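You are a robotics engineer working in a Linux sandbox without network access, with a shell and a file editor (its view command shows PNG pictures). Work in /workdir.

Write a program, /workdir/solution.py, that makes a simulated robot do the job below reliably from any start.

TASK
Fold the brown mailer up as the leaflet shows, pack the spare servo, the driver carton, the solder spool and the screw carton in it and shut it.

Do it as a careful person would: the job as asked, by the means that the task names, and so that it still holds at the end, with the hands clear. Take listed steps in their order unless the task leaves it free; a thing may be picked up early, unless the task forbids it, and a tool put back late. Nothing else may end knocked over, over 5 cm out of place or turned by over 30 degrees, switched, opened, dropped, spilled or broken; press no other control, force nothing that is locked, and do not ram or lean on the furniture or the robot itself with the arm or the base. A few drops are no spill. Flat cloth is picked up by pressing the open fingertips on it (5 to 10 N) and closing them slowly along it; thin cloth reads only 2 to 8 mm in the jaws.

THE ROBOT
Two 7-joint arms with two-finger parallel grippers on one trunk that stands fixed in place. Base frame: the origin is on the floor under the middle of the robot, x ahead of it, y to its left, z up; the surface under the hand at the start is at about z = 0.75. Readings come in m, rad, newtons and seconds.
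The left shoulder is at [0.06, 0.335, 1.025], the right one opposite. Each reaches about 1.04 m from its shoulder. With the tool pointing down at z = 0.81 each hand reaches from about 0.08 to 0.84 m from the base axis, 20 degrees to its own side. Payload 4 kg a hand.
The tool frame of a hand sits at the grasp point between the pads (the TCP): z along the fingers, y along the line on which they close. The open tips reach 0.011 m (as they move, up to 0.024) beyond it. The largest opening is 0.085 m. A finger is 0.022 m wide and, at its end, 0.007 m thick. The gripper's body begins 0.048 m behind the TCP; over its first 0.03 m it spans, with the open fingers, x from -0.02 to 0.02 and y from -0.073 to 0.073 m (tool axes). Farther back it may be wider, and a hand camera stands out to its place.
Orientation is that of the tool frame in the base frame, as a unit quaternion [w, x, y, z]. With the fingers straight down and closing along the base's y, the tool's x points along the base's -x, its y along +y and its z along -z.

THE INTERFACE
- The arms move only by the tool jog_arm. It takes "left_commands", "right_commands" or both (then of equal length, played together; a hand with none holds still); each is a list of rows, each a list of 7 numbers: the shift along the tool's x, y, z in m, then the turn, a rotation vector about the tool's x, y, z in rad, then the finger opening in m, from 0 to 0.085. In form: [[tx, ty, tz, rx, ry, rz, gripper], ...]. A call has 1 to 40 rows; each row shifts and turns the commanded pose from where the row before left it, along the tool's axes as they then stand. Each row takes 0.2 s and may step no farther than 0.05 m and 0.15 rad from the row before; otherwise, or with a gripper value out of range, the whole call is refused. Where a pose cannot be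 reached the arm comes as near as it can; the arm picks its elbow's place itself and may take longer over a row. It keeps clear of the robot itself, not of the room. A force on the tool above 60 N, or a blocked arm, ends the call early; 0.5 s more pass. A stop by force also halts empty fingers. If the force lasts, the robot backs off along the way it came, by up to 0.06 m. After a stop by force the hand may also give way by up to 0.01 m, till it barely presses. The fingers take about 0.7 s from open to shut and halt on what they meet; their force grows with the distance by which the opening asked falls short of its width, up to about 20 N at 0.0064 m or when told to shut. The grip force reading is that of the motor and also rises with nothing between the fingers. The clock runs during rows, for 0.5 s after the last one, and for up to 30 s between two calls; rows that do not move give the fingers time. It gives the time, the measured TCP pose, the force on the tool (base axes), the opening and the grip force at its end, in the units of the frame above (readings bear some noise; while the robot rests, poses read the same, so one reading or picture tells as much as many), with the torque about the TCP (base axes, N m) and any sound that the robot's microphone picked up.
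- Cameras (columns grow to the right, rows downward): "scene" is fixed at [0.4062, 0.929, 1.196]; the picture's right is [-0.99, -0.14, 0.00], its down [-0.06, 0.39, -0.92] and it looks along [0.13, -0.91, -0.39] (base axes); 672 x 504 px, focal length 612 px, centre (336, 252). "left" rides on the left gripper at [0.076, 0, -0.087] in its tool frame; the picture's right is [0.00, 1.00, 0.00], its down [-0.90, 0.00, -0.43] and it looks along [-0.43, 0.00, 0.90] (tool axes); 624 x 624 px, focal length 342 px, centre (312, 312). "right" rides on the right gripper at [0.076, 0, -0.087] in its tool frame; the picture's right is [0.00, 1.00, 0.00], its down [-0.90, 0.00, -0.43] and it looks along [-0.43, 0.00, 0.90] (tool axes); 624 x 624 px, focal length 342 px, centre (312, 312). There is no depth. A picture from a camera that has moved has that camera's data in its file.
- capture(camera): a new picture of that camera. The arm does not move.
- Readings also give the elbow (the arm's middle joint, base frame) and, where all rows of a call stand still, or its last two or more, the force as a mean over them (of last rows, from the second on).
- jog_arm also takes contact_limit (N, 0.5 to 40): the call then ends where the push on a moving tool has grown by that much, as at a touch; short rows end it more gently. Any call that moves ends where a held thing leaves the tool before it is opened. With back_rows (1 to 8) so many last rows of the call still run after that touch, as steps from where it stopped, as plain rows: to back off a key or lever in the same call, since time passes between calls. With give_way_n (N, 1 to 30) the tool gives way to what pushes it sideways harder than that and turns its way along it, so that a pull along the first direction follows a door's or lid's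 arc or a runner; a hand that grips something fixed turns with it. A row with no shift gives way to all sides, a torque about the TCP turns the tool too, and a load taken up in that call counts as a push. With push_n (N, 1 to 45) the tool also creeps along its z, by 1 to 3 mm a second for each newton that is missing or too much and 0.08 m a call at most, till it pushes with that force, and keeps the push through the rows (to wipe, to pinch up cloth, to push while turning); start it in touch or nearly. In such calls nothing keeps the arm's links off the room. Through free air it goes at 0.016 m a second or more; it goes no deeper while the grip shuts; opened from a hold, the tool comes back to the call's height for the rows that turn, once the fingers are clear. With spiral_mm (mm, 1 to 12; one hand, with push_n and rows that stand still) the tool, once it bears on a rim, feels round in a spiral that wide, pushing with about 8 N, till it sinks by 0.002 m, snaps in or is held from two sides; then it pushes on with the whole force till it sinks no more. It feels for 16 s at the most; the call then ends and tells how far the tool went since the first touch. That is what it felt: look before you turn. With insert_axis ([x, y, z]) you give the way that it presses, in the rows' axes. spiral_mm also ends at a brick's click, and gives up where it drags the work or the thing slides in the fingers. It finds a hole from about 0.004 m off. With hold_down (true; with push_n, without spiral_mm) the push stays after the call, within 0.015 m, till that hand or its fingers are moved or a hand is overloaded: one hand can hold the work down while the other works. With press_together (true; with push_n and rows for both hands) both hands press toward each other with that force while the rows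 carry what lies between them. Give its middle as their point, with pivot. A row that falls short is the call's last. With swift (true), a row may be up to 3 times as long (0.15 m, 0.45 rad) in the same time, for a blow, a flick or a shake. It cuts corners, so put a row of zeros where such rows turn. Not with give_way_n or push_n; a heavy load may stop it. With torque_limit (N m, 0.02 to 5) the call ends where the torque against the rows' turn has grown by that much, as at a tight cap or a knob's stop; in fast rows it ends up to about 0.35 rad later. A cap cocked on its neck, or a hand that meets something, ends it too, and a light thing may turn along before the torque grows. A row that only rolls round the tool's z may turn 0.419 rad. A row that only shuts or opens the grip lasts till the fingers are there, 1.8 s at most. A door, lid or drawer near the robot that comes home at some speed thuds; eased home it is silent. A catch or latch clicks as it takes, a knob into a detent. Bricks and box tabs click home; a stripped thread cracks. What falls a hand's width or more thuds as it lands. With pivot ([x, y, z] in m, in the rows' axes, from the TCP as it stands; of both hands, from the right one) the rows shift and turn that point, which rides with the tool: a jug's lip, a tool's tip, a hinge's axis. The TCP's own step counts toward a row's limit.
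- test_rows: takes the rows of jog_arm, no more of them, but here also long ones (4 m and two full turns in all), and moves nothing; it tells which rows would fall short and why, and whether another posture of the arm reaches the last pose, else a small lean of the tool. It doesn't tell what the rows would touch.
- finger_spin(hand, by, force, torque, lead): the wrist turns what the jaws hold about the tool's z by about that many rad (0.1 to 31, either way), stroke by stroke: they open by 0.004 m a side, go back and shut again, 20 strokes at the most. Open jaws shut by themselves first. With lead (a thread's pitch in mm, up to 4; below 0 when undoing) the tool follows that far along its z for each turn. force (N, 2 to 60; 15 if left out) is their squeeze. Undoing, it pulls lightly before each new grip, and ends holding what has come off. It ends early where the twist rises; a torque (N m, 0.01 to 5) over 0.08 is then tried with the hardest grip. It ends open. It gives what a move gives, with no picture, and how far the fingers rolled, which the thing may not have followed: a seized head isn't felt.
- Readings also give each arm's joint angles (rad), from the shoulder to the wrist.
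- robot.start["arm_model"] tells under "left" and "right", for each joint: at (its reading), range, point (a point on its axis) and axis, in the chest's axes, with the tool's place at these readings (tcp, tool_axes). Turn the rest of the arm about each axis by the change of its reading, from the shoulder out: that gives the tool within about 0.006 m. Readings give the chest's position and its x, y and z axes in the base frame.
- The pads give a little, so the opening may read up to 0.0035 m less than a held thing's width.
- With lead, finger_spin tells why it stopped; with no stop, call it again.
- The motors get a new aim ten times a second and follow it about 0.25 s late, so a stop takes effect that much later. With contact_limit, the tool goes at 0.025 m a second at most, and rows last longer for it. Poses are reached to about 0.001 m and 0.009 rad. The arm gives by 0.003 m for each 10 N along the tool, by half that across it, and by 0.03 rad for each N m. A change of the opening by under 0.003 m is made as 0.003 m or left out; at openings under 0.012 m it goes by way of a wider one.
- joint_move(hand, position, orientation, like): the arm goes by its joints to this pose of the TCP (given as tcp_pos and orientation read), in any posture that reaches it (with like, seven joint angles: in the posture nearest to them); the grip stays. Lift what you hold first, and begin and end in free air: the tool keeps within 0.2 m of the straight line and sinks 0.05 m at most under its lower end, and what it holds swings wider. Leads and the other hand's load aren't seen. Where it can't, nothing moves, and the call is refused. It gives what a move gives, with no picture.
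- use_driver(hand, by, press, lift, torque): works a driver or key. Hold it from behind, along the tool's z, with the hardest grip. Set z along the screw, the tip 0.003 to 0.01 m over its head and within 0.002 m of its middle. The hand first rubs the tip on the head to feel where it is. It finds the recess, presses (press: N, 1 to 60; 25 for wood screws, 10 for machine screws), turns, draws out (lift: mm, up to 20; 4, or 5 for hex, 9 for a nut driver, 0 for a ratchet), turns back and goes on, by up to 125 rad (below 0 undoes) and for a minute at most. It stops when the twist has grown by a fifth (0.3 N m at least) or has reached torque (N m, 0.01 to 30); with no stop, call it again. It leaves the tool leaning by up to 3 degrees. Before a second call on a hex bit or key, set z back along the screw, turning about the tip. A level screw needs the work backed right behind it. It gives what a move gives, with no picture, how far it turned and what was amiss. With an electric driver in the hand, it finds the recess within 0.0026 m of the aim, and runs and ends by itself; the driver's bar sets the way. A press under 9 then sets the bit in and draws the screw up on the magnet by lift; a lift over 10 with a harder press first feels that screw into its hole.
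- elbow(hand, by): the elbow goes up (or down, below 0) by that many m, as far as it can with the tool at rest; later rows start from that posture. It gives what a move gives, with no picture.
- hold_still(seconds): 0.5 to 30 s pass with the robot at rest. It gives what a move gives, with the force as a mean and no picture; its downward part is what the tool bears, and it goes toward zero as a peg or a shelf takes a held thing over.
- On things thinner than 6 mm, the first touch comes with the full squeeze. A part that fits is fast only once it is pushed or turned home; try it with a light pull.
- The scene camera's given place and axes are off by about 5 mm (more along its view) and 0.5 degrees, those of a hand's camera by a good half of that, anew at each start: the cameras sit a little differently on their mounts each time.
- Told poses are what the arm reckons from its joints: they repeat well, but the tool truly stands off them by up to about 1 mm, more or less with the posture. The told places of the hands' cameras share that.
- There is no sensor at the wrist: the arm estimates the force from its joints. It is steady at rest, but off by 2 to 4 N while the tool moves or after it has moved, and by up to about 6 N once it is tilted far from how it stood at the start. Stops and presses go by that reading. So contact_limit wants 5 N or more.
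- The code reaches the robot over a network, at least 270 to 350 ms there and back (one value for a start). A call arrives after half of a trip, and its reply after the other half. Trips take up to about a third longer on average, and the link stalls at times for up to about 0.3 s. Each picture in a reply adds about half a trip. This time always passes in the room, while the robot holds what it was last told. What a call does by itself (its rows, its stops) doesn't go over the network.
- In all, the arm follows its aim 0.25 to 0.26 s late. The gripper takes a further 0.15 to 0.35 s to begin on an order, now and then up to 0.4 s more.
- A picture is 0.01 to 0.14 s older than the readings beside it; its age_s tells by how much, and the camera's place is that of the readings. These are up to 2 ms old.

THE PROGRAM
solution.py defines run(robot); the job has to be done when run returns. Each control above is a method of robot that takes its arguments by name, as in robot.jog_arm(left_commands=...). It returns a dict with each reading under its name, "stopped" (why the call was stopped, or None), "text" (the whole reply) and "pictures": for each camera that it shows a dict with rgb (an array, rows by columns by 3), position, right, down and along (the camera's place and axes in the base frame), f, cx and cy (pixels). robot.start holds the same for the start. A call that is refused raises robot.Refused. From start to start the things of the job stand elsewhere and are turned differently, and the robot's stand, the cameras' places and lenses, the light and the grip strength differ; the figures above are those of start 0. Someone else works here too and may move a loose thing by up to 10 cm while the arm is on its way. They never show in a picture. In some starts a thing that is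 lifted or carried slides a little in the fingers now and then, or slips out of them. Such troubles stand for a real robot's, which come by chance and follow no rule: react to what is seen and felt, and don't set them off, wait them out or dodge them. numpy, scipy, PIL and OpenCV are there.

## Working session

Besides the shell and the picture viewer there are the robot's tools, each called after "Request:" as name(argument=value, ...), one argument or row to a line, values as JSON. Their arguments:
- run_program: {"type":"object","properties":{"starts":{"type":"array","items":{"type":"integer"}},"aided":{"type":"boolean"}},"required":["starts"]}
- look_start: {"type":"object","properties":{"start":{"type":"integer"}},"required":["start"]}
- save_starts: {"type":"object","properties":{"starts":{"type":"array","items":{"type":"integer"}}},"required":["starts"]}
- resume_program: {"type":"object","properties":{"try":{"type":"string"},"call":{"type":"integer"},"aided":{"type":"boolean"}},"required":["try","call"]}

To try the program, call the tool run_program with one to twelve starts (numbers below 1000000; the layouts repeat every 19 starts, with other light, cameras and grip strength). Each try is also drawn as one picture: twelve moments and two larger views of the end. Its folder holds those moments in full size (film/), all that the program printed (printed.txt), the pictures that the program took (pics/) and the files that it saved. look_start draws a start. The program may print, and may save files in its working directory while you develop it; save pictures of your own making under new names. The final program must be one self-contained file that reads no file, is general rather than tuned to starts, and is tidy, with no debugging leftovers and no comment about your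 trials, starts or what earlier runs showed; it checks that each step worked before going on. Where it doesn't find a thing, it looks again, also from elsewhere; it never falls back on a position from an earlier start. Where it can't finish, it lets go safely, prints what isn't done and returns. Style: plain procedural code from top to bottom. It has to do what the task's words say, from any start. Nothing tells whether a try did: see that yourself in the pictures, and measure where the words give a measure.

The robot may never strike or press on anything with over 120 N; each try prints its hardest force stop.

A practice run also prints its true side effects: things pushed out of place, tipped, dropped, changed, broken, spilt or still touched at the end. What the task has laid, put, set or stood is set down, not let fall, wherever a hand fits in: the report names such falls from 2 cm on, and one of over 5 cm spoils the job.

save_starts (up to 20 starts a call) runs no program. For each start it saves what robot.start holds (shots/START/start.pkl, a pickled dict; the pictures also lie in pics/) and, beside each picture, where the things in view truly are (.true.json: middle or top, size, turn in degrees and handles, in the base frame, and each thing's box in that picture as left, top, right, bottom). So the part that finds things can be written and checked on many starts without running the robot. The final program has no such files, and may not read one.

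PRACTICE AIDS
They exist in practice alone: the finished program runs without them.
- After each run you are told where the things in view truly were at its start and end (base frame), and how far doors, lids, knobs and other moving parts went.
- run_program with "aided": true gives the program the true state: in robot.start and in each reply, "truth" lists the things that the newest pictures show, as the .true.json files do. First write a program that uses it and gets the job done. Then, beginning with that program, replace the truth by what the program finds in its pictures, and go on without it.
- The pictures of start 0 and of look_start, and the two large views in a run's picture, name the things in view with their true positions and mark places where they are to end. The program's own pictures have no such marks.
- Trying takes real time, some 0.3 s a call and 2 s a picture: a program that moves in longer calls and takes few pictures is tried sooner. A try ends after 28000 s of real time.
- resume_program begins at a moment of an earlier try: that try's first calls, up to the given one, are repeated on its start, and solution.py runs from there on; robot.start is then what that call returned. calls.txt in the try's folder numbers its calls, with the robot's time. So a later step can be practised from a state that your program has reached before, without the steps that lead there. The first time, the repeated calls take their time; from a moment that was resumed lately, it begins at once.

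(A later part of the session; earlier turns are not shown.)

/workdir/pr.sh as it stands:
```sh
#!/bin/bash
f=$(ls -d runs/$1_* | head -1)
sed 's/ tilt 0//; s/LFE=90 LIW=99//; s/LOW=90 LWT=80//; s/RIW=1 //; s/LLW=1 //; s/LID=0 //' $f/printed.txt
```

```bash
cd /workdir; cat ops.py
```

```text
def sc(a): return np.sin(np.radians(a)),np.cos(np.radians(a))
def lean(du,dv,deg):
    s,c=sc(deg); n=np.hypot(du,dv); return (-du/n*s,-dv/n*s,-c)
def look(tag='look'):
    T=tr(tag); truthbox(T); return T
def sync(h): S[h]=(*meas(h),S[h][2])
def press(h,uv,n,x,z=(0,0,-1),g=0,z0=3,via=70):
    R=frame(z,x); low=11*abs(R[2,0])+(g/2+7)*abs(R[2,1])
    move(**{h:[P([*uv,via],x,z,g),P([*uv,z0+low+8],x,z,g)]})
    move(**{h:P([*uv,z0+low-2],x,z,g)},step=5)
    hold(h,n); S['held']=(h,meas(h)[0]); st('press')
def follow():
    h,p=S['held']; q=meas(h)[0]; S['o'][:2]+=(q-p)[:2]; S['held']=(h,q)
def up(h,z=120,g=None):
    t=S['B'].T@(S[h][0]+S[h][1][:,2]*reach(S[h][2])-S['o'])
    return shifted(h,[0,0,max(0,z-t[2])],g)
def release(h,z=120):
    sync(h); move(**{h:up(h,z)},settle=1); sync(h)
def kink(h,d,edge,L,t,x,amax,push=10,tail=()):
    d=np.array([*d,0.]); e=np.cross(UP,d)*t
    pt=lambda r,z:P(d*(r+11)+e+UP*z,x)
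    move(**{h:[pt(edge+9,70),pt(edge+9,10)]})
    move(**{h:[pt(edge+9,-1),pt(edge+9,-1),pt(edge-push,-1)]},step=5,settle=1); st('push')
    got=tipnow(h)@d-11; print('  edge',got-edge)
    hinge=got-L
    W=[pt(got-push,-1)]+[pt(hinge+(L-push)*sc(a)[1],-1+(L-push*0.6)*sc(a)[0]) for a in np.linspace(3,amax,int(amax/4.5))]
    move(**{h:W+list(tail)},step=7); st('kinked')
def wallarc(sv,a,r,U,x,z=(0,0,-1)):
    s,c=sc(a); R=frame(z,x); xo=R[:,0]*np.sign(R[1,0]*sv)
    return P(np.array([U,sv*(54+r*c+1.5*s),1.5+r*s-1.5*c])+11*xo,x,z)
F=(0,-1,0); BK=(0,1,0)
def boxyaw(): return np.degrees(np.arctan2(S['B'][1,0],S['B'][0,0]))
def glide(x,y,yaw,f,step=14):
    o0=S['o'].copy(); a0=boxyaw(); da=(yaw-a0+180)%360-180
    k=int(max(np.hypot(x-o0[0],y-o0[1])/step,abs(da)/(step/3),1))+1; W=[]
    for t in np.linspace(0,1,k+1)[1:]:
        setbox(o0[0]+(x-o0[0])*t,o0[1]+(y-o0[1])*t,a0+da*t); W.append(f())
    return W
def s_place():
    look()
    L=lambda c,z:P([-138-c,66.5+c,z],F); R=lambda c,z:P([138+c,-66.5-c,z],F)
    move(left=[L(8,60),L(8,12)],right=[R(8,60),R(8,12)])
    move(left=[L(8,0.5),L(8,0.5),L(0,0.5)],right=[R(8,0.5),R(8,0.5),R(0,0.5)],step=6); st('cage')
    W=glide(345,180,-90,lambda:(L(0,0.5),R(0,0.5)))
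    move(left=[w[0] for w in W],right=[w[1] for w in W],settle=1); st('caged')
    move(left=[L(5,1),L(5,1),L(5,100)],right=[R(5,1),R(5,1),R(5,100)])
def s_front():
    look()
    Z=lean(0,1,31)
    move(left=P([0,20,130],BK,Z,85),right=P([25,-132,100],F))
    press('left',(0,20),35,BK,Z,85)
    kink('right',(0,-1),112,58,25,F,45); follow()
    move(right=[wallarc(-1,a,42,25,F) for a in np.linspace(90,148,10)],step=8); st(); tr('over')
    S['robot'].hold_still(seconds=8)
    move(right=[wallarc(-1,a,42,25,F) for a in np.linspace(140,85,6)]+[P([25,-100,45],F),P([25,-100,130],F)],step=12)
    release('left',150)
def s_flap():
    look()
    Z=lean(0,-1,25); U=0
    move(left=P([U,292,130],F),right=P([15,-12,130],F,Z,85))
    press('right',(0,-12),35,F,Z,85,via=100)
    kink('left',(0,1),272,55,U,F,45,tail=[P([U,228,36],F),P([U,218,34],F)]); tr('kink'); follow()
    move(left=[P([U,262,38],F),P([U,266,80],F)],step=15); tr('rest')
def s_raise():
    U=25; X=(1,0,0); Z=lean(1,0,30)
    release('right',110)
    move(left=[P([U,232,80],X,g=66)],right=P([168,0,110],(-1,0,0),Z,70)); look()
    press('right',(168,0),30,(-1,0,0),Z,70)
    move(left=[P([U,232,22],X,g=66)])
    move(left=[P([U,217,22],X,g=30),P([U,217,22],X,g=0)],step=5,settle=4); st('pinch'); tr()
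    def at(p):
        s,c=sc(p); r=163; l=np.interp(p,[100,145],[0,15]); ls,lc=sc(l)
        return P([U,54+r*c-22*ls,r*s+22*lc],X,lean(0,-1,l))
    for A in (np.linspace(5,45,9),np.linspace(50,100,9),np.linspace(105,130,5),np.linspace(135,148,3)):
        move(left=[at(p) for p in A],step=18); st(); tr(A[-1])
    S['robot'].hold_still(seconds=8)
    move(left=[at(p) for p in np.linspace(143,86,10)],step=20); st(); tr()
    move(left=[shifted('left',[0,0,0],50)]*4+[shifted('left',[0,0,70],50)]); tr('free')
    release('right',150); tr('done')
def hands(sg): return ('left','right') if sg<0 else ('right','left')
def s_hold(sg,n=25):
    h,o=hands(sg); look()
    X=(sg,0,0); Z=lean(-sg,0,30); U=-sg*22
    move(**{o:[P([U-sg*40,-57,130],X,Z,30),P([U-sg*36,-57,72],X,Z,30),P([U-sg*2,-55,14],X,Z,30)],h:P([sg*150,-90,130],(-sg,0,0),lean(sg,0,30))})
    move(**{o:P([U,-54,11],X,Z,0)},settle=4); st('pinched')
    move(**{o:P([U,-54,7],X,Z,0)},step=4); hold(o,n); st('held'); look()
def s_ears(sg):
    h,o=hands(sg); Z=lean(sg,0,55); X=(-sg,0,0)
    E=lambda w,v,z=16,g=0:P([sg*w,v,z],X,Z,g)
    move(**{h:[E(150,-85,60),E(104,-80)]})
    move(**{h:[E(104,-30)]},step=10); st('front ear'); tr()
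    move(**{h:[E(110,-50),E(150,-50),E(150,84),E(104,84)]},step=25)
    move(**{h:[E(104,32)]},step=10); st('back ear'); tr()
    move(**{h:[E(110,50),E(150,50),E(150,0,g=85)]},step=25,settle=2); tr('kinked')
    move(**{h:[E(110,1,g=85),E(90,1,g=55),E(70,1,g=50)]},step=8); st(); tr('70')
    move(**{h:[E(58,1,g=50)]},step=6); st(); tr('58')
    move(**{h:[E(52,1,g=50)]},step=6); st(); tr('52')
    S['robot'].hold_still(seconds=5)
    move(**{h:[E(120,1,g=50),E(170,0,80)]},step=15); tr('ears')
def s_side(sg):
    h,o=hands(sg); look()
    def Q(w,z,lam=0,g=0,v=0,ref='lead'):
        s,c=sc(lam); k,b={'lead':(g/2+7,0),'ledge':(g/2+13,6),'outer':(-g/2,0)}[ref]
        return P([sg*(w+k*c-b*s),v,z-k*s-b*c],F,lean(sg,0,lam),g)
    V=-28; edge=209; push=8
    move(**{h:[Q(edge+9,90,v=V),Q(edge+9,10,v=V)]})
    move(**{h:[Q(edge+9,-1,v=V),Q(edge+9,-1,v=V),Q(edge-push,-1,v=V)]},step=5,settle=1); st('push')
    got=tipnow(h)[0]*sg-7; print('  edge',got-edge); L=61; H=got-L
    move(**{h:[Q(got-push,-1,v=V)]+[Q(H+(L-push)*sc(a)[1],-1+(L-push*0.6)*sc(a)[0],v=V) for a in np.linspace(3,58,12)]},step=7); st('kinked'); tr()
    C=lambda p,g=0,R=92:Q(83+R*sc(p)[1],1.5+R*sc(p)[0],40,g,0,'ledge')
    move(**{h:[Q(215,45,v=V),Q(215,22,40,ref='ledge')]},step=15); tr('rest')
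    move(**{h:[Q(185,22,40,ref='ledge'),C(20),C(30),C(40)]},step=10); st(); tr('40')
    move(**{h:[C(50),C(60),C(70),C(80,15)]},step=10); st(); tr('80')
    move(**{h:[C(90,36),C(100,36),C(110,36)]},step=10); st(); tr('110')
    O=lambda w,z,lam,g:Q(w,z,lam,g,0,'outer')
    move(**{h:[O(85,48,38,36),O(85,40,20,36)]},step=5); st(); tr('20deg')
    move(**{h:[O(85,25,0,32)]},step=5); st(); tr('0deg')
    move(**{h:[O(85,22,0,18)]},step=5,settle=3); st(); tr('18')
    move(**{h:[O(79.5,22,0,0)]},step=5,settle=4); st(); tr('shut')
    move(**{h:[O(94,22,0,30)]},step=5,settle=4)
    move(**{h:[O(94,90,0,30)]}); tr('free')
def s_back(amax=162):
    look(); U=25; h='left'
    W=lambda a,r=45,l=0:wallarc(1,a,r,U,BK,lean(0,1,l))
    move(**{h:[P([U,100,250],(1,0,0)),P([U,190,230],BK,lean(0,1,20)),P([U,160,70],BK,lean(0,1,20))]})
    move(**{h:[W(85,48,20),W(100,47,18),W(120,45,8),W(135),W(145)]},step=10); st(); tr('145')
    move(**{h:[W(155),W(amax)]},step=5); st(); tr('over')
    S['robot'].hold_still(seconds=8)
    move(**{h:[W(150),W(135),W(120,45,8),W(100,47,18),W(85,48,20),P([U,110,70],BK,lean(0,1,20))]},step=10); tr('rest')
    move(**{h:[P([U,170,90],BK,lean(0,1,20)),P([-150,170,150],BK)]})
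    move(**{h:[P([-220,0,150],(1,0,0))]})
    release('right',150); tr('done')
def s_ears(sg):
    h,o=hands(sg); Z=lean(sg,0,55); X=(-sg,0,0)
    E=lambda w,v,z=14,g=0:P([sg*w,v,z],X,Z,g)
    def K(sv,a,r=38):
        s,c=sc(a); return E(80+r*c-6,sv*(54-r*s+8))
    move(**{h:[E(150,-85,60),E(112,-85)]})
    move(**{h:[K(-1,a) for a in (0,20,40,55)]},step=10); st('front ear'); tr()
    move(**{h:[E(110,-50),E(150,-50),E(150,88),E(112,88)]},step=25); look()
    move(**{h:[K(1,a) for a in (0,20,40,55)]},step=10); st('back ear'); tr()
    move(**{h:[E(110,50),E(150,50),E(150,0,g=70)]},step=25,settle=2); look('kinked')
    move(**{h:[E(115,0,g=70),E(90,0,g=40),E(70,0,g=36)]},step=8); st(); tr('70')
    move(**{h:[E(60,0,g=36)]},step=6); st(); tr('60')
    S['robot'].hold_still(seconds=3)
    move(**{h:[E(120,0,g=36),E(170,0,80)]},step=15); tr('ears')
def chain(low,lwt,liw,r):
    d=lambda a:np.array(sc(a)[::-1])
    return np.array([83,1.5])+58*d(low)+7*d(low+lwt)+r*d(low+lwt+liw)+1.5*d(low+lwt+liw-90)
def QQ(sg):
    def Q(w,z,lam=0,g=0,v=0,ref='lead'):
        s,c=sc(lam); k,b={'lead':(g/2+7,0),'ledge':(g/2+13,6),'outer':(-g/2,0),'inner':(g/2,0),'mid':(0,0)}[ref]
        return P([sg*(w+k*c-b*s),v,z-k*s-b*c],F,lean(sg,0,lam),g)
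    return Q
def s_side(sg):
    h,o=hands(sg); look(); Q=QQ(sg)
    V=-28; edge=209; push=8
    move(**{h:[Q(edge+9,90,v=V),Q(edge+9,10,v=V)]})
    move(**{h:[Q(edge+9,-1,v=V),Q(edge+9,-1,v=V),Q(edge-push,-1,v=V)]},step=5,settle=1); st('push')
    got=tipnow(h)[0]*sg-7; print('  edge',got-edge); L=61; H=got-L
    move(**{h:[Q(got-push,-1,v=V)]+[Q(H+(L-push)*sc(a)[1],-1+(L-push*0.6)*sc(a)[0],v=V) for a in np.linspace(3,58,12)]},step=7); st('kinked'); tr()
    C=lambda p,g=0,R=92:Q(83+R*sc(p)[1],1.5+R*sc(p)[0],40,g,0,'ledge')
    move(**{h:[Q(215,45,v=V),Q(215,22,40,ref='ledge')]},step=15); look('rest')
    move(**{h:[Q(185,22,40,ref='ledge'),C(20),C(30),C(40),C(50)]},step=10); st(); tr('50')
    move(**{h:[Q(*chain(50,6,40,22),40,10),Q(*chain(65,5,40,17),40,26),Q(*chain(80,5,40,17),40,30),Q(*chain(90,5,40,17),40,30)]},step=10); st(); tr('up')
    I=lambda a,lam,r=11:Q(*chain(90,a,45,r),lam,30,0,'inner')
    move(**{h:[I(15,40),I(35,38),I(55,32)]},step=4); st(); tr('55')
    move(**{h:[I(75,26),I(92,20),I(100,18)]},step=4); st(); tr('100')
def s_roll(sg):
    h,o=hands(sg); Q=QQ(sg)
    O=lambda w,z,lam,g:Q(w,z,lam,g,0,'outer')
    move(**{h:[O(88,38,10,26),O(85,28,0,24)]},step=5); st(); tr('24')
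    move(**{h:[O(85,22,0,16)]},step=5,settle=3); st(); tr('16')
    move(**{h:[O(85,22,0,11)]},step=5,settle=3); st(); tr('11')
    move(**{h:[O(79.5,22,0,0)]},step=5,settle=4); st(); tr('shut')
    move(**{h:[O(94,22,0,30)]},step=5,settle=4); tr('open')
    move(**{h:[O(94,90,0,30)]}); tr('free')
def s_up(sg):
    h,o=hands(sg); look(); Q=QQ(sg)
    C=lambda p,g=0,R=92:Q(83+R*sc(p)[1],1.5+R*sc(p)[0],40,g,0,'ledge')
    move(**{h:[Q(185,22,40,ref='ledge'),C(20),C(30),C(40),C(50),C(60),C(70),C(80,15),C(90,36),C(100,36),C(108,36)]},step=10); st(); tr('up')
    I=lambda w,z,lam,g=21:Q(w,z,lam,g,0,'inner')
    move(**{h:[I(70,72,42)]},step=4,settle=3); st(); tr('near')
    move(**{h:[I(66,62,33)]},step=3); st(); tr('40')
    move(**{h:[I(65.5,55,26)]},step=3); st(); tr('60')
    move(**{h:[I(66.5,49,21)]},step=3); st(); tr('80')
    move(**{h:[I(67,45,17)]},step=3); st(); tr('95')
def s_roll(sg):
    h,o=hands(sg); Q=QQ(sg)
    O=lambda w,z,lam,g:Q(w,z,lam,g,0,'outer')
    move(**{h:[O(85,36,8,21),O(85,26,0,21)]},step=5); st(); tr('21')
    move(**{h:[O(85,22,0,15)]},step=5,settle=3); st(); tr('15')
    move(**{h:[O(85,22,0,11)]},step=5,settle=3); st(); tr('11')
    move(**{h:[O(79.5,22,0,0)]},step=5,settle=4); st(); tr('shut')
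    move(**{h:[O(88,22,0,20)]},step=5,settle=4); tr('open')
    move(**{h:[O(94,90,0,30)]}); tr('free')
def s_ears2(sg,nudge=True):
    h,o=hands(sg); Z=lean(sg,0,55); X=(-sg,0,0); look()
    E=lambda w,v,z=14,g=0:P([sg*w,v,z],X,Z,g)
    move(**{h:[E(115,0,g=70),E(90,0,g=44),E(70,0,g=44)]},step=8)
    move(**{h:[E(50,0,g=50)]},step=6); st(); tr('50')
    S['robot'].hold_still(seconds=3)
    move(**{h:[E(120,0,g=50)]},step=15); tr('ears')
    if nudge:
        Z=lean(sg,0.7,55)
        move(**{h:[E(150,40,30),P([sg*140,100,30],X,Z),P([sg*66,90,30],X,Z)]})
        move(**{h:[P([sg*66,61,30],X,Z)]},step=6); st(); tr('nudge')
        move(**{h:[P([sg*66,90,30],X,Z),P([sg*150,110,40],X,Z),P([sg*200,40,90],F)]},step=20); tr('nudged')
def QQ(sg):
    def Q(w,z,lam=0,g=0,v=0,ref='lead',beta=0):
        s,c=sc(lam); k,b={'lead':(g/2+7,0),'ledge':(g/2+13,6),'outer':(-g/2,0),'inner':(g/2,0),'mid':(0,0)}[ref]
        sb,cb=sc(beta)
        return P([sg*(w+k*c-b*s),v,z-k*s-b*c],F,(-sg*s*cb,sb,-c*cb),g)
    return Q
def s_side(sg,V=-28):
    h,o=hands(sg); look(); Q=QQ(sg)
    edge=209; push=8
    move(**{h:[Q(edge+9,90,v=V),Q(edge+9,10,v=V)]})
    move(**{h:[Q(edge+9,-1,v=V),Q(edge+9,-1,v=V),Q(edge-push,-1,v=V)]},step=5,settle=1); st('push')
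    got=tipnow(h)[0]*sg-7; print('  edge',got-edge); L=61; H=got-L
    move(**{h:[Q(got-push,-1,v=V)]+[Q(H+(L-push)*sc(a)[1],-1+(L-push*0.6)*sc(a)[0],v=V) for a in np.linspace(3,58,12)]},step=7)
    move(**{h:[Q(215,45,v=V),Q(215,22,40,v=-8,ref='ledge')]},step=15); look('rest')
    C=lambda p,g=0,R=92:Q(83+R*sc(p)[1],1.5+R*sc(p)[0],40,g,-8,'ledge')
    move(**{h:[Q(185,22,40,v=-8,ref='ledge'),C(20),C(30),C(40),C(50),C(60),C(70),C(80,15),C(90,36),C(100,36),C(110,36)]},step=10); st(); tr('up')
    O=lambda w,z,lam,g,v,b:Q(w,z,lam,g,v,'outer',b)
    move(**{h:[O(85,48,38,36,-4,3),O(85,40,20,36,8,10),O(85,25,0,32,20,15)]},step=5); st(); tr('0deg')
    move(**{h:[O(85,22,0,18,20,15)]},step=5,settle=3); st(); tr('18')
    move(**{h:[O(79.5,22,0,0,20,15)]},step=5,settle=4); st(); tr('shut')
def s_click(sg):
    h,o=hands(sg); sync(o)
    move(**{o:[shifted(o,[0,0,0],30)]*4+[shifted(o,[-sg*60,0,110],30)]},settle=1); sync(o); look('released')
    Z=lean(-sg,-0.1,50)
    E=lambda w,z:P([sg*w,-40,z],F,Z,0)
    move(**{o:[E(0,130),E(60,90),E(74,76)]})
    for z in (62,54,48,42):
        move(**{o:[E(74,z)]},step=3); st(); tr(z)
    move(**{h:[shifted(h,[0,0,0],11)]},settle=4); st(); tr('loose')
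    move(**{o:[E(74,74),E(0,130)]}); tr('unpressed')
    move(**{h:[shifted(h,[0,0,0],30)]},settle=4); tr('free')
def s_lift(sg,V=-28):
    h,o=hands(sg); look(); Q=QQ(sg)
    edge=206
    move(**{h:[Q(edge+12,90,v=V),Q(edge+12,10,v=V)]})
    move(**{h:[Q(edge+12,-1,v=V),Q(edge+12,-1,v=V),Q(edge-5,-1,v=V)]},step=5,settle=1); st('push')
    got=tipnow(h)[0]*sg-7; print('  edge',got-edge); d=got-edge
    def E(a,b,c,push):
        p=chain(a,b,c,58); u=(p-[83,1.5]); u/=np.linalg.norm(u); p=p-u*push
        return Q(p[0]+d,p[1]-1,v=V)
    move(**{h:[E(0,0,0,5),E(3,3,3,5),E(6,6,6,4)]},step=5); st(); tr('6')
    move(**{h:[E(10,10,10,3.5)]},step=5); st(); tr('10')
    move(**{h:[E(12,16,13,3)]},step=5); st(); tr('16')
    move(**{h:[E(12,30,12,3)]},step=5); st(); tr('30')
    move(**{h:[E(12,45,12,3)]},step=5); st(); tr('45')
    move(**{h:[Q(215,60,v=V),Q(215,22,40,v=-8,ref='ledge')]},step=15); look('rest')
def s_roll(sg):
    h,o=hands(sg); Q=QQ(sg)
    C=lambda p,g=0,R=92:Q(83+R*sc(p)[1],1.5+R*sc(p)[0],40,g,-8,'ledge')
    move(**{h:[Q(185,22,40,v=-8,ref='ledge'),C(20),C(30),C(40),C(50),C(60),C(70),C(80,15),C(90,36),C(100,36),C(110,36)]},step=10); st(); tr('up')
    O=lambda w,z,lam,g,v,b:Q(w,z,lam,g,v,'outer',b)
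    move(**{h:[O(85,48,38,36,-4,3)]},step=5); st(); tr('38deg')
    move(**{h:[O(85,40,20,36,8,10)]},step=5); st(); tr('20deg')
    move(**{h:[O(85,25,0,32,20,15)]},step=5); st(); tr('0deg')
    move(**{h:[O(85,18,0,18,20,15)]},step=5,settle=3); st(); tr('18')
    move(**{h:[O(85,18,0,12,20,15)]},step=5,settle=3); st(); tr('12')
    move(**{h:[O(79.5,18,0,0,20,15)]},step=5,settle=4); st(); tr('shut')
    move(**{h:[O(88,18,0,20,20,15)]},step=5,settle=4); st(); tr('open')
def s_lift(sg,V=-28):
    h,o=hands(sg); look(); Q=QQ(sg)
    edge=206
    move(**{h:[Q(edge+12,90,v=V),Q(edge+12,10,v=V)]})
    move(**{h:[Q(edge+12,-1,v=V),Q(edge+12,-1,v=V),Q(edge-5,-1,v=V)]},step=5,settle=1); st('push')
    got=tipnow(h)[0]*sg-7; print('  edge',got-edge); d=got-edge
    def E(a,b,c,push):
        p=chain(a,b,c,58); u=(p-[110,1.5]); u/=np.linalg.norm(u); p=p-u*push
        return Q(p[0]+d,p[1]-1,v=V)
    move(**{h:[E(0,0,0,5),E(0,5,5,5),E(1,10,10,4.5),E(4,14,13,4)]},step=5); st(); tr('14')
    move(**{h:[E(3,22,14,4),E(1,32,13,4)]},step=5); st(); tr('32')
    move(**{h:[E(0,45,12,4),E(0,58,12,4)]},step=5); st(); tr('58')
    move(**{h:[Q(215,60,v=V),Q(215,22,40,v=-8,ref='ledge')]},step=15); look('rest')
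def QQ(sg):
    def Q(w,z,lam=0,g=0,v=0,ref='lead',beta=0):
        s,c=sc(lam); k,b={'lead':(g/2+7,0),'edge':(g/2+7,2.5),'ledge':(g/2+13,6),'outer':(-g/2,0),'inner':(g/2,0),'mid':(0,0)}[ref]
        sb,cb=sc(beta)
        return P([sg*(w+k*c-b*s),v,z-k*s-b*c],F,(-sg*s*cb,sb,-c*cb),g)
    return Q
def s_lift(sg,V=-8):
    h,o=hands(sg); look(); Q=QQ(sg)
    edge=206
    move(**{h:[Q(edge+12,90,v=V),Q(edge+12,10,v=V)]})
    move(**{h:[Q(edge+12,-1,v=V),Q(edge+12,-1,v=V),Q(edge-5,-1,v=V)]},step=5,settle=1); st('push')
    got=tipnow(h)[0]*sg-7; print('  edge',got-edge); d=got-edge
    def E(a,b,c,push,lam):
        p=chain(a,b,c,58); u=(p-[83,1.5]); u/=np.linalg.norm(u); p=p-u*push
        return Q(p[0]+d,p[1]+1.5,lam,0,V,'edge')
    move(**{h:[E(0,0,0,5,0),E(1,6,6,5,3),E(4,11,11,4,14)]},step=5,turn=0.06); st(); tr('11')
    move(**{h:[E(11,15,13,4,27)]},step=5,turn=0.06); st(); tr('15')
    move(**{h:[E(22,19,13,5,36)]},step=5,turn=0.06); st(); tr('19')
    C=lambda p,R:Q(83+R*sc(p)[1],1.5+R*sc(p)[0],40,0,V,'ledge')
    move(**{h:[C(45,112),C(52,102),C(60,95)]},step=7); st(); tr('60')
def s_roll(sg):
    h,o=hands(sg); Q=QQ(sg)
    C=lambda p,g=0,R=92:Q(83+R*sc(p)[1],1.5+R*sc(p)[0],40,g,-8,'ledge')
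    move(**{h:[C(70),C(80,15),C(90,36),C(100,36),C(110,36)]},step=10); st(); tr('up')
    O=lambda w,z,lam,g,v,b:Q(w,z,lam,g,v,'outer',b)
    move(**{h:[O(85,48,38,36,-4,3)]},step=5); st(); tr('38deg')
    move(**{h:[O(85,40,20,36,8,10)]},step=5); st(); tr('20deg')
    move(**{h:[O(85,25,0,32,20,15)]},step=5); st(); tr('0deg')
    move(**{h:[O(85,18,0,18,20,15)]},step=5,settle=3); st(); tr('18')
    move(**{h:[O(85,18,0,12,20,15)]},step=5,settle=3); st(); tr('12')
    move(**{h:[O(79.5,18,0,0,20,15)]},step=5,settle=4); st(); tr('shut')
    move(**{h:[O(88,18,0,20,20,15)]},step=5,settle=4); st(); tr('open')
def turned(pose,about,axis,deg):
    c=S['o']+S['B']@np.asarray(about,float); R=rot(S['B']@np.asarray(axis,float),deg)
    return (c+R@(pose[0]-c),R@pose[1],pose[2])
def s_lift(sg,V=-8):
    h,o=hands(sg); look(); Q=QQ(sg)
    p,R=meas(o); base=(p,R,0); S[o]=(p+R[:,2]*13,R,0)
    move(**{o:(p-R[:,2]*4,R,0)},step=6,settle=1); st('unloaded'); sync(o); tr()
    W=[turned(base,[-sg*83,0,0],[0,-sg,0],a) for a in (2,4,6)]
    move(**{o:W,h:[Q(230,90,20,v=V),Q(230,50,40,v=V,ref='ledge'),Q(215,22,40,v=V,ref='ledge')]},step=20); st('rolled'); tr()
    move(**{h:[Q(185,22,40,v=V,ref='ledge')]},step=15)
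    move(**{o:W[::-1]+[base]}); hold(o,20); st('down'); look()
def s_roll(sg):
    h,o=hands(sg); Q=QQ(sg)
    C=lambda p,g=0,R=92:Q(83+R*sc(p)[1],1.5+R*sc(p)[0],40,g,-8,'ledge')
    move(**{h:[C(20),C(30),C(40),C(50)]},step=10); st(); tr('50')
    move(**{h:[C(60),C(70),C(80,15),C(90,36),C(100,36),C(110,36)]},step=10); st(); tr('up')
    O=lambda w,z,lam,g,v,b:Q(w,z,lam,g,v,'outer',b)
    move(**{h:[O(85,48,38,36,-4,3)]},step=5); st(); tr('38deg')
    move(**{h:[O(85,40,20,36,8,10)]},step=5); st(); tr('20deg')
    move(**{h:[O(85,25,0,32,20,15)]},step=5); st(); tr('0deg')
    move(**{h:[O(85,18,0,18,20,15)]},step=5,settle=3); st(); tr('18')
    move(**{h:[O(85,18,0,12,20,15)]},step=5,settle=3); st(); tr('12')
    move(**{h:[O(79.5,18,0,0,20,15)]},step=5,settle=4); st(); tr('shut')
    move(**{h:[O(88,18,0,20,20,15)]},step=5,settle=4); st(); tr('open')
```

```bash
cd /workdir; cat model.py; echo ----; cat tools.py; ./pr.sh 037 | tail -80; ls runs/037_start16 runs/037_start16/film; sed -n 205,300p runs/037_start16/calls.txt | cut -c1-200
```

```text
import numpy as np
from scipy.spatial import cKDTree
def box(c,h,R=np.eye(3)): return (np.array(c,float),np.array(h,float),R)
def link(a,b,t,w):
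    a=np.array([0,*a]);b=np.array([0,*b]);d=b-a;L=np.linalg.norm(d);d/=L
    return box((a+b)/2,[w,t,L/2+t*0.6],np.column_stack([[1,0,0],np.cross(d,[1,0,0]),d]))
def hand(g):
    "boxes in the tool frame (mm)"
    B={}; T=138.4
    y=g/2-5.5; z=np.sqrt(57.5**2-y*y); a=np.arctan2(37,44)-np.arctan2(y,z)
    for s in (1,-1):
        j=np.array([13.2+y,60.9+z-T]); m=lambda p:(s*p[0],p[1])
        B[f'pad{s}']=box([0,s*(g/2+3.5),j[1]+25.7],[11,3.5,18.75])
        B[f'back{s}']=box([0,s*(g/2+10),j[1]+19],[10,3,19.5])
        B[f'spring{s}']=link(m((13.2,60.9-T)),m(j),6,19)
        o=j+[18,-6.5]; c=np.array([30.6+31.5*np.cos(a)+3.76*np.sin(a),54.9+31.5*np.sin(a)-3.76*np.cos(a)-T])
        B[f'foll{s}']=link(m(j),m(o),6.5,13)
        B[f'coupler{s}']=link(m(o),m(c),6.5,13.5)
        B[f'driver{s}']=link(m((30.6,54.9-T)),m(c),6.5,8)
    B['palm']=box([0,0,57-T],[21,40,17])
    for k in range(3):
        t=np.radians(30*k); R=np.array([[np.cos(t),-np.sin(t),0],[np.sin(t),np.cos(t),0],[0,0,1]])
        B[f'body{k}']=box([0,0,-65-T],[38,10,105],R); R=R@np.array([[0,-1,0],[1,0,0],[0,0,1]]); B[f'body{k+3}']=box([0,0,-65-T],[38,10,105],R)
    B['block']=box([-45,0,-102],[12,18,19])
    t=np.radians(-25.5); B['cam']=box([76+5,0,-87-11],[14,18,13],np.array([[np.cos(t),0,np.sin(t)],[0,1,0],[-np.sin(t),0,np.cos(t)]]))
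    B['mount']=box([56,0,-150],[22,46,14]); B['bracket']=box([58,0,-122],[22,10,14])
    return B
def world(pose):
    p,R,g=pose; return {k:(p+R@c,h,R@r) for k,(c,h,r) in hand(g).items()}
def surf(b,step=3):
    c,h,R=b; P=[]
    for i in range(3):
        j,k=(i+1)%3,(i+2)%3
        u,v=np.meshgrid(np.linspace(-h[j],h[j],int(2*h[j]/step)+2),np.linspace(-h[k],h[k],int(2*h[k]/step)+2))
        for s in (1,-1):
            q=np.zeros((u.size,3)); q[:,i]=s*h[i]; q[:,j]=u.ravel(); q[:,k]=v.ravel(); P.append(q)
    return np.vstack(P)@R.T+c
def sdf(b,P):
    c,h,R=b; q=np.abs((P-c)@R)-h
def gap(A,pts,skip=()):
    "A: boxes; pts: name->points. smallest distances"
    out=[]
    for n,P in pts.items():
        best=min((sdf(b,P).min(),k) for k,b in A.items() if not k.startswith(tuple(skip)) or not skip)
        out.append((round(float(best[0]),1),best[1],n))
    return sorted(out)
def handgap(a,b): return gap(world(a),{k:surf(v,4) for k,v in world(b).items()})[:3]
def draw(im,cam,pose,col=(0,255,0),k=1):
    import cv2
    for c,h,R in world(pose).values():
        V=np.array([[x,y,z] for x in(-1,1) for y in(-1,1) for z in(-1,1)])*h@R.T+c
        d=V/1000-cam['position']; Z=d@cam['along']; U=np.c_[cam['cx']+cam['f']*(d@cam['right'])/Z,cam['cy']+cam['f']*(d@cam['down'])/Z]*k
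        for i in range(8):
            for b in (1,2,4):
                if not i&b: cv2.line(im,tuple(map(int,U[i])),tuple(map(int,U[i|b])),col,1,cv2.LINE_AA)

from scipy.spatial.transform import Rotation as Rot
import cv2
def mir(P,su,sv): return [(su*u,sv*v) for u,v in P]
def panels():
    "name: (parent, hinge point, hinge axis, outline)"
    Q={'base':(None,None,None,[(-83,-54),(83,-54),(83,54),(-83,54)])}
    wall=[(-81.5,54),(81.5,54),(81.5,112),(-81.5,112)]
    ear=[(80,57.5),(127,57.5),(131,60),(131,95),(105,109),(80,110)]
    Q['FW']=('base',(0,-54),(-1,0),mir(wall,1,-1)); Q['BW']=('base',(0,54),(1,0),wall)
    Q['LID']=('BW',(0,112),(1,0),[(-73.5,112),(73.5,112),(73.5,217),(-73.5,217)])
    Q['TF']=('LID',(0,217),(1,0),[(-68,217),(68,217),(68,252),(62,266),(48,272),(-48,272),(-62,266),(-68,252)])
    for n,s in (('L',-1),('R',1)):
        Q[n+'FE']=('FW',(s*80,0),(0,-s),mir(ear,s,-1)); Q[n+'BE']=('BW',(s*80,0),(0,-s),mir(ear,s,1))
        Q[n+'OW']=('base',(s*83,0),(0,-s),mir([(83,-55.5),(141,-55.5),(141,55.5),(83,55.5)],s,1))
        Q[n+'WT']=(n+'OW',(s*141,0),(0,-s),mir([(141,-51),(148,-51),(148,51),(141,51)],s,1))
        Q[n+'IW']=(n+'WT',(s*148,0),(0,-s),mir([(148,-51),(206,-49),(206,49),(148,51)],s,1))
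        Q[n+'LW']=('LID',(s*72,0),(0,-s),mir([(72,116),(95,127),(105,137),(122,163),(122,195),(72,212)],s,1))
    return Q
PAN=panels()
def place(A):
    T={'base':(np.eye(3),np.zeros(3))}
    def get(n):
        if n not in T:
            par,p,ax,_=PAN[n]; R0,t0=get(par); p=np.array([*p,1.5]); R=Rot.from_rotvec(np.array([*ax,0])*np.radians(A.get(n,0))).as_matrix()
            T[n]=(R0@R,t0+R0@(p-R@p))
        return T[n]
    for n in PAN: get(n)
    return T
def cloud(A,step=3):
    T=place(A); out={}
    for n,(_,_,_,O) in PAN.items():
        O=np.array(O,float); lo,hi=O.min(0),O.max(0)
        G=np.stack(np.meshgrid(np.arange(lo[0],hi[0],step),np.arange(lo[1],hi[1],step)),-1).reshape(-1,2); G=G[[cv2.pointPolygonTest(O.astype(np.float32),(float(a),float(b)),False)>=0 for a,b in G]]
        E=np.vstack([np.linspace(a,b,int(np.linalg.norm(b-a)/2)+2) for a,b in zip(O,np.roll(O,-1,0))])
        G=np.vstack([G,E]); G=np.vstack([np.c_[G,np.full(len(G),z)] for z in (0,3)])
        out[n]=G@T[n][0].T+T[n][1]
    return out
----
import pickle,json,numpy as np,cv2
from PIL import Image
def load(s): return pickle.load(open(f'/workdir/shots/{s}/start.pkl','rb'))
def truth(s):
    T={}
    for c in ['scene','left','right']:
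        for t in json.load(open(f'/workdir/shots/{s}/pics/000_{c}.true.json'))['things']: T[t['name']]=t
    return T
def proj(p,P):
    d=np.asarray(P,float)-np.asarray(p['position'])
    z=d@np.asarray(p['along'])
    return np.stack([p['cx']+p['f']*(d@np.asarray(p['right']))/z,p['cy']+p['f']*(d@np.asarray(p['down']))/z],-1)
def rect(p,o,ex,ey,xs,ys):
    X,Y=np.meshgrid(xs,ys)
    P=np.asarray(o)+X[...,None]*np.asarray(ex)+Y[...,None]*np.asarray(ey)
    uv=proj(p,P).astype(np.float32)-0.5
    return cv2.remap(p['rgb'],uv[...,0],uv[...,1],cv2.INTER_CUBIC)
def loadpic(path):
    p=json.load(open(path.replace('.png','.json'))); p['rgb']=np.array(Image.open(path).convert('RGB')); return p
look box [374. 196. 752.] yaw -90.0 BW=89 FW=89 LBE=90   RFE=90 RIW=99 RLW=95 RWT=80
look box [-1.  0.  1.] yaw -90.0 FW=90 LID=-1 RBE=90 RFE=90 RIW=99 RLW=95 ROW=90 RWT=80 TF=3
pinched l: [-168.2  -40.   150.2] F[ 1.3 -1.9 -1.2] g0.0 ey0.61 r: [ 16.  -53.5   9.4] F[ 1.5 -0.5 -1.3] g2.7 ey-0.18
held l: [-168.1  -40.2  150.3] F[ 1.4 -1.8 -1.2] g0.0 ey0.61 r: [ 15.8 -53.4   9.3] F[ 5.6 -1.1 14.2] g2.7 ey-0.18
 box [0. 1. 2.] yaw -90.0 BW=89 FW=90   RBE=90 RFE=90 RIW=99 RLW=95 ROW=90 RWT=80
 l: [-104.8   65.5  100.1] F[ 1.6  0.5 -2. ] g45.6 ey0.71 r: [ 15.  -53.5   9.2] F[ 6.7 -2.9 12.9] g2.7 ey-0.17
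40 box [-1.  1.  4.] yaw -90.0 tilt 2 BW=91 FW=91 LBE=90  LLW=21  RBE=90 RFE=90 RIW=99 RLW=95 ROW=90 RWT=80
 l: [-78.9  52.6  99.7] F[-0.8 -0.4 -2.1] g45.9 ey0.70 r: [ 15.  -52.7   8.8] F[ 5.2 -2.  11.5] g3.3 ey-0.17
90 box [0. 1. 3.] yaw -91.0 tilt 2 BW=91 FW=91 LBE=90  LLW=91  LID=4 RBE=90 RFE=90 RIW=99 ROW=90 RWT=80
 l: [-44.6  53.8 100.1] F[ 0.9 -2.  -2.8] g45.6 ey0.69 r: [ 14.9 -52.2   8.9] F[ 5.2 -0.5 11. ] g3.3 ey-0.17
in box [0. 2. 2.] yaw -91.0 BW=90 FW=90 LBE=90 LIW=99 LLW=143  LID=-1 RBE=90 RFE=90 RIW=99 ROW=90 RWT=80 TF=3
 l: [-44.7  55.2 100.8] F[-0.  -1.8 -1.4] g7.5 ey0.69 r: [ 14.7 -52.3   8.6] F[ 4.   0.6 10.5] g3.3 ey-0.17
squeezed box [0. 2. 2.] yaw -91.0 BW=89 FW=90 LBE=90 LIW=99 LLW=172  RBE=90 RFE=90 RIW=99 ROW=90 RWT=80 TF=3
wing box [-1.  2.  2.] yaw -91.0 BW=89 FW=90 LBE=90  LLW=94  RBE=90 RFE=90 RIW=99 RLW=95 ROW=90 RWT=80
flap l: [ -0.   60.6 197.4] F[ 0.4  0.1 -0.2] g3.3 ey0.41 r: [ 13.8 -52.3   8.1] F[ 2.3  0.3 10.4] g3.3 ey-0.17
 box [-1.  2.  2.] yaw -90.0 BW=89 FW=90  LOW=90 LID=-2 RBE=90 RFE=90 RIW=99 ROW=90 RWT=80 TF=2
 l: [  0.3 147.8  99.6] F[-1.6  0.8  3.7] g2.7 ey0.35 r: [ 13.9 -52.4   8.1] F[2.4 1.6 9.6] g2.7 ey-0.17
back box [-1.  2.  1.] yaw -90.0 BW=88 FW=90 LFE=90 LLW=94 LID=-83 RBE=90 RFE=90 RIW=99 RLW=95 ROW=90 RWT=80 TF=109
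lid box [-1.  1.  2.] yaw -90.0 BW=89 FW=90   RBE=90 RFE=90 RIW=99 ROW=90 RWT=80 TF=56
look box [1. 1. 1.] yaw -90.0 LBE=90  LLW=94  RLW=95 ROW=90 RWT=80 TF=56
items box [0. 0. 1.] yaw -90.0 LBE=90  LLW=94  RIW=99 RLW=95 ROW=90 RWT=80 TF=56
spare servo [ 446. -197.  766.] -89.0 [0.054, 0.036, 0.02]
grip l: [-200.6   -1.4  201.2] F[ 1.8 -0.9 -0.9] g0.0 ey0.56 r: [393.1  70.5  11.1] F[ 0.1 -0.5 -0.7] g54.0 ey-0.50
in l: [-200.6   -1.4  201.2] F[ 1.1 -0.1 -1.2] g0.0 ey0.56 r: [-27.6  24.4  19.3] F[1.3 2.1 0. ] g54.0 ey-0.09
open l: [-200.6   -1.4  201.2] F[ 1.1 -0.1 -1.1] g0.0 ey0.56 r: [-27.7  24.5  20.7] F[1.4 2.2 0.5] g58.8 ey-0.09
placed box [-35.  -1.   1.] yaw -84.0 BW=89 LLW=94 LWT=80 LID=-42 RBE=90 RIW=99 RLW=95 ROW=90 RWT=80 TF=56
   at [-28.  26.  13.] -91.0 0
driver carton [ 447. -281.  764.] -89.0 [0.05, 0.036, 0.017]
grip l: [-200.6   -1.4  201.2] F[ 1.7 -1.  -1.1] g0.0 ey0.56 r: [477.2  71.4  10.6] F[ 1.   1.  -0.4] g49.2 ey-0.58
in l: [-200.6   -1.4  201.2] F[ 0.6 -2.2 -1. ] g0.0 ey0.56 r: [-29.5 -16.2  19.2] F[ 2.5  0.6 -0.1] g49.2 ey-0.09
open l: [-200.6   -1.4  201.2] F[ 0.6 -2.2 -1. ] g0.0 ey0.56 r: [-29.6 -16.3  20.4] F[2.6 0.6 0. ] g55.2 ey-0.09
placed box [-35.  -1.   1.] yaw -84.0 BW=89 FW=90 LIW=99 LLW=94 LWT=80 LID=-42 RFE=90 RIW=99 RLW=95 RWT=80
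   at [-30. -16.  11.] -89.0 0
solder spool [ 356. -198.  765.] -89.0 [0.04, 0.04, 0.018]
grip l: [-200.8   -1.3  201.2] F[ 0.4 -1.  -0.7] g0.0 ey0.56 r: [394.1 -19.6  11.3] F[1.3 1.  0. ] g39.9 ey-0.50
   !! stopped in row 5 (right hand): the held thing left the tool; the commanded pose is now the measured one
in l: [-200.5   -1.5  200.2] F[ 1.8 -0.5  0. ] g0.0 ey0.56 r: [31.7 23.7 19.5] F[0.5 1.  0.2] g27.3 ey-0.15
open l: [-200.6   -1.5  200.2] F[ 1.9 -0.7  0.2] g0.0 ey0.57 r: [31.8 23.  21.1] F[ 1.2  0.2 -0.4] g45.3 ey-0.15
placed box [-38.  12.   1.] yaw -88.0 BW=89 FW=90 LID=-44 RBE=90 RFE=90 RIW=87 RLW=89 ROW=90 RWT=92 TF=56
   at [27. 14. 23.] -178.0 90
screw carton [ 357. -282.  764.] -89.0 [0.048, 0.032, 0.017]
   !! the right upper arm leant on something, up to 30 N | stopped in row 15 (right hand): the arm was blocked (upper arm on something outside); the commanded pose is now the measured one
   !! the right upper arm leant on something, up to 45 N
   !! the right upper arm leant on something, up to 45 N
grip l: [-202.2   -1.8  199.5] F[ 1.5 -0.5 -0.5] g0.0 ey0.56 r: [475.6 -15.7  14.2] F[ 1.8  1.  -2.1] g48.0 ey-0.59
   !! the right upper arm leant on something, up to 65 N | stopped in row 2 (right hand): the arm was blocked (upper arm on something outside); the commanded pose is now the measured one
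   !! the right upper arm leant on something, up to 9 N
in l: [-200.7   -1.7  200.2] F[ 0.3 -1.  -0.2] g0.0 ey0.56 r: [ 35.4 -16.8  23.2] F[ 1.8  0.2 -0.5] g48.0 ey-0.15
open l: [-200.7   -1.7  200.2] F[ 0.4 -1.  -0.3] g0.0 ey0.56 r: [ 35.5 -17.2  24. ] F[ 2.3  0.8 -1. ] g52.8 ey-0.15
placed box [-84.  30.   1.] yaw -103.0 FW=90 LLW=94 LWT=81 LID=-42 RBE=90 RFE=90 RIW=88 RLW=89 ROW=90 RWT=92
   at [ 36. -21.   8.] -90.0 0
look box [-84.  30.   1.] yaw -103.0 BW=89 FW=90 LLW=94 LWT=81 LID=-42 RFE=90 RIW=88 RLW=89 ROW=90 RWT=92
   !! right hand out of reach, approached as far as the arm can: row 13 (row 13: joint 4 at its end (1 is at the shoulder); short by 0.011 m and 0.087 rad)
press l: [-83.9  -4.2  58.8] F[-2.7 -3.8 12.3] g0.0 ey0.71 r: [ 43.3  72.4 228.7] F[ 0.6 -1.2 -1.1] g80.1 ey-0.03
 l: [-83.8  -3.7  58.7] F[-2.1 -2.8 11.7] g0.0 ey0.71 r: [ 10.8 -13.3 127. ] F[ 1.3  1.5 -0.7] g82.8 ey-0.02
20 box [1.  0.2 1. ] yaw -103.0 FW=90 LBE=90  LLW=94 LOW=90 LWT=81 LID=-44 RLW=89 RWT=92
 l: [-83.7  -3.7  58.7] F[-2.2 -1.5 12.1] g0.0 ey0.71 r: [ 10.9 -49.5 100.6] F[ 1.1  1.6 -0.6] g82.8 ey-0.01
50 box [1.  0.2 1. ] yaw -103.0 FW=90 LBE=90  LLW=94 LOW=90 LWT=81 RFE=90 RIW=88 RWT=92
fold 52 60 102 53
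fold 52 75 87 57
fold 52 90 75 56
 l: [-83.6  -3.6  58.6] F[-2.1 -1.5 12. ] g0.0 ey0.71 r: [ 10.4 -30.   97.7] F[2.8 1.7 0.4] g57.6 ey-0.01
f90 box [1.  0.2 1. ] yaw -103.0 FW=90 LBE=90  LLW=94 LOW=90 LWT=81 RFE=90 RIW=88 RWT=92
fold 53 102 68 52
fold 53 112 64 48
 l: [-83.5  -3.6  58.6] F[-1.9 -1.5 12. ] g0.0 ey0.71 r: [ 11.  -17.7  91.3] F[ 1.4  0.7 -0.9] g48.3 ey-0.02
f112 box [1.  0.2 1. ] yaw -103.0 FW=90 LBE=90  LLW=94 LOW=90 LWT=81 RFE=90 RIW=88 RWT=92
fold 57 112 62 48
fold 61 111 60 49
fold 65 110 60 48
 l: [-83.7  -3.4  58.3] F[-1.9 -1.7 12.2] g0.0 ey0.71 r: [ 11.3 -21.1  77.8] F[ 1.3  1.4 -1.1] g48.3 ey-0.01
65 box [1.  0.2 1. ] yaw -103.0 FW=90 LBE=90  LLW=94 LOW=90 LWT=81 RFE=90 RIW=88 RWT=92
 l: [-81.7  -4.5  53.5] F[ 1.9 -0.3  0.1] g0.0 ey0.71 r: [ 10.9 -65.9  41.7] F[ 1.7  1.1 -1.2] g85.2 ey0.00
home box [8.  0.8 1. ] yaw -102.0 FW=90 LBE=90 LFE=90 LIW=98 LLW=94 LOW=90 LWT=81 RFE=90 RIW=88 RWT=92
free box [8.  0.8 1. ] yaw -102.0 FW=90 LBE=90 LFE=90 LIW=98 LLW=94 LOW=90 LWT=81 RFE=90 RIW=88 ROW=90 RWT=92
later box [8.  0.8 1. ] yaw -102.0 FW=90 LBE=90 LIW=98 LLW=94 LOW=90 LWT=81 RFE=90 RIW=88 ROW=90 RWT=92
runs/037_start16:
calls.txt
film
film.png
pics
printed.txt
solution.py

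runs/037_start16/film:
00_256s.png
01_303s.png
02_352s.png
03_367s.png
04_377s.png
05_391s.png
06_401s.png
07_432s.png
08_501s.png
09_525s.png
10_538s.png
11_559s.png
205 390.7 s capture
206 395.1 s jog_arm
207 395.5 s capture
208 398.3 s jog_arm
209 400.3 s jog_arm
210 400.6 s capture
211 404.1 s jog_arm
212 408.8 s jog_arm
213 409.1 s capture
214 409.6 s capture
215 410.1 s capture
216 412.9 s jog_arm
217 414.6 s jog_arm
218 416.6 s jog_arm
219 421.0 s jog_arm
220 422.9 s jog_arm
221 425.1 s jog_arm
222 426.7 s jog_arm
223 427.0 s capture
224 431.6 s jog_arm
225 433.2 s jog_arm
226 435.3 s jog_arm
227 440.1 s jog_arm
228 441.9 s jog_arm
229 444.2 s jog_arm
230 445.6 s jog_arm
231 445.9 s capture
232 450.1 s jog_arm
233 451.7 s jog_arm
234 453.7 s jog_arm
235 457.8 s jog_arm
236 459.4 s jog_arm
237 460.6 s jog_arm
238 462.9 s jog_arm
239 464.4 s jog_arm
240 464.8 s capture
241 469.4 s jog_arm
242 472.9 s jog_arm
243 474.9 s jog_arm
244 476.1 s jog_arm
245 484.9 s jog_arm
246 493.7 s jog_arm
247 496.6 s jog_arm
248 498.8 s jog_arm
249 500.2 s jog_arm
250 500.6 s capture
251 501.1 s capture
252 505.3 s jog_arm
253 511.8 s jog_arm
254 517.4 s jog_arm
255 517.7 s capture
256 518.2 s capture
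257 520.4 s jog_arm
258 520.7 s capture
259 521.2 s capture
260 524.9 s jog_arm
261 525.2 s capture
262 525.7 s capture
263 528.1 s jog_arm
264 528.5 s capture
265 528.9 s capture
266 531.5 s jog_arm
267 531.9 s capture
268 532.5 s capture
269 537.9 s jog_arm
270 538.2 s capture
271 538.7 s capture
272 541.1 s jog_arm
273 541.5 s capture
274 542.0 s capture
275 558.0 s hold_still
276 558.3 s capture
277 558.8 s capture
```

```bash
cd /workdir; python3 -c "
from PIL import Image
import glob
f=['runs/037_start16/film/06_401s.png','runs/037_start16/film/07_432s.png']
print([Image.open(x).size for x in f])
import os
print(sorted(os.listdir('runs/037_start16/pics'))[-60:])
"
```

```text
[(640, 400), (640, 400)]
['241_scene.json', '241_scene.png', '243_scene.json', '243_scene.png', '245_scene.json', '245_scene.png', '248_scene.json', '248_scene.png', '250_scene.json', '250_scene.png', '253_scene.json', '253_scene.png', '256_scene.json', '256_scene.png', '257_scene.json', '257_scene.png', '258_right.json', '258_right.png', '266_right.json', '266_right.png', '275_right.json', '275_right.png', '285_right.json', '285_right.png', '296_right.json', '296_right.png', '297_scene.json', '297_scene.png', '301_scene.json', '301_scene.png', '302_left.json', '302_left.png', '304_scene.json', '304_scene.png', '305_left.json', '305_left.png', '307_scene.json', '307_scene.png', '308_left.json', '308_left.png', '310_scene.json', '310_scene.png', '311_left.json', '311_left.png', '313_scene.json', '313_scene.png', '314_left.json', '314_left.png', '316_scene.json', '316_scene.png', '317_left.json', '317_left.png', '319_scene.json', '319_scene.png', '320_left.json', '320_left.png', '322_scene.json', '322_scene.png', '323_left.json', '323_left.png']
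```

```bash
cd /workdir; python3 -c "
from PIL import Image
import numpy as np
d='runs/037_start16/pics/'
ims=[Image.open(d+x).convert('RGB').resize((624,468)) if 'scene' in x else Image.open(d+x).convert('RGB') for x in ['257_scene.png','258_right.png','266_right.png']]
W=Image.new('RGB',(624*3,624))
for i,m in enumerate(ims): W.paste(m,(624*i,0))
W.save('v/a.png')
"
```

```text
(no output)
```

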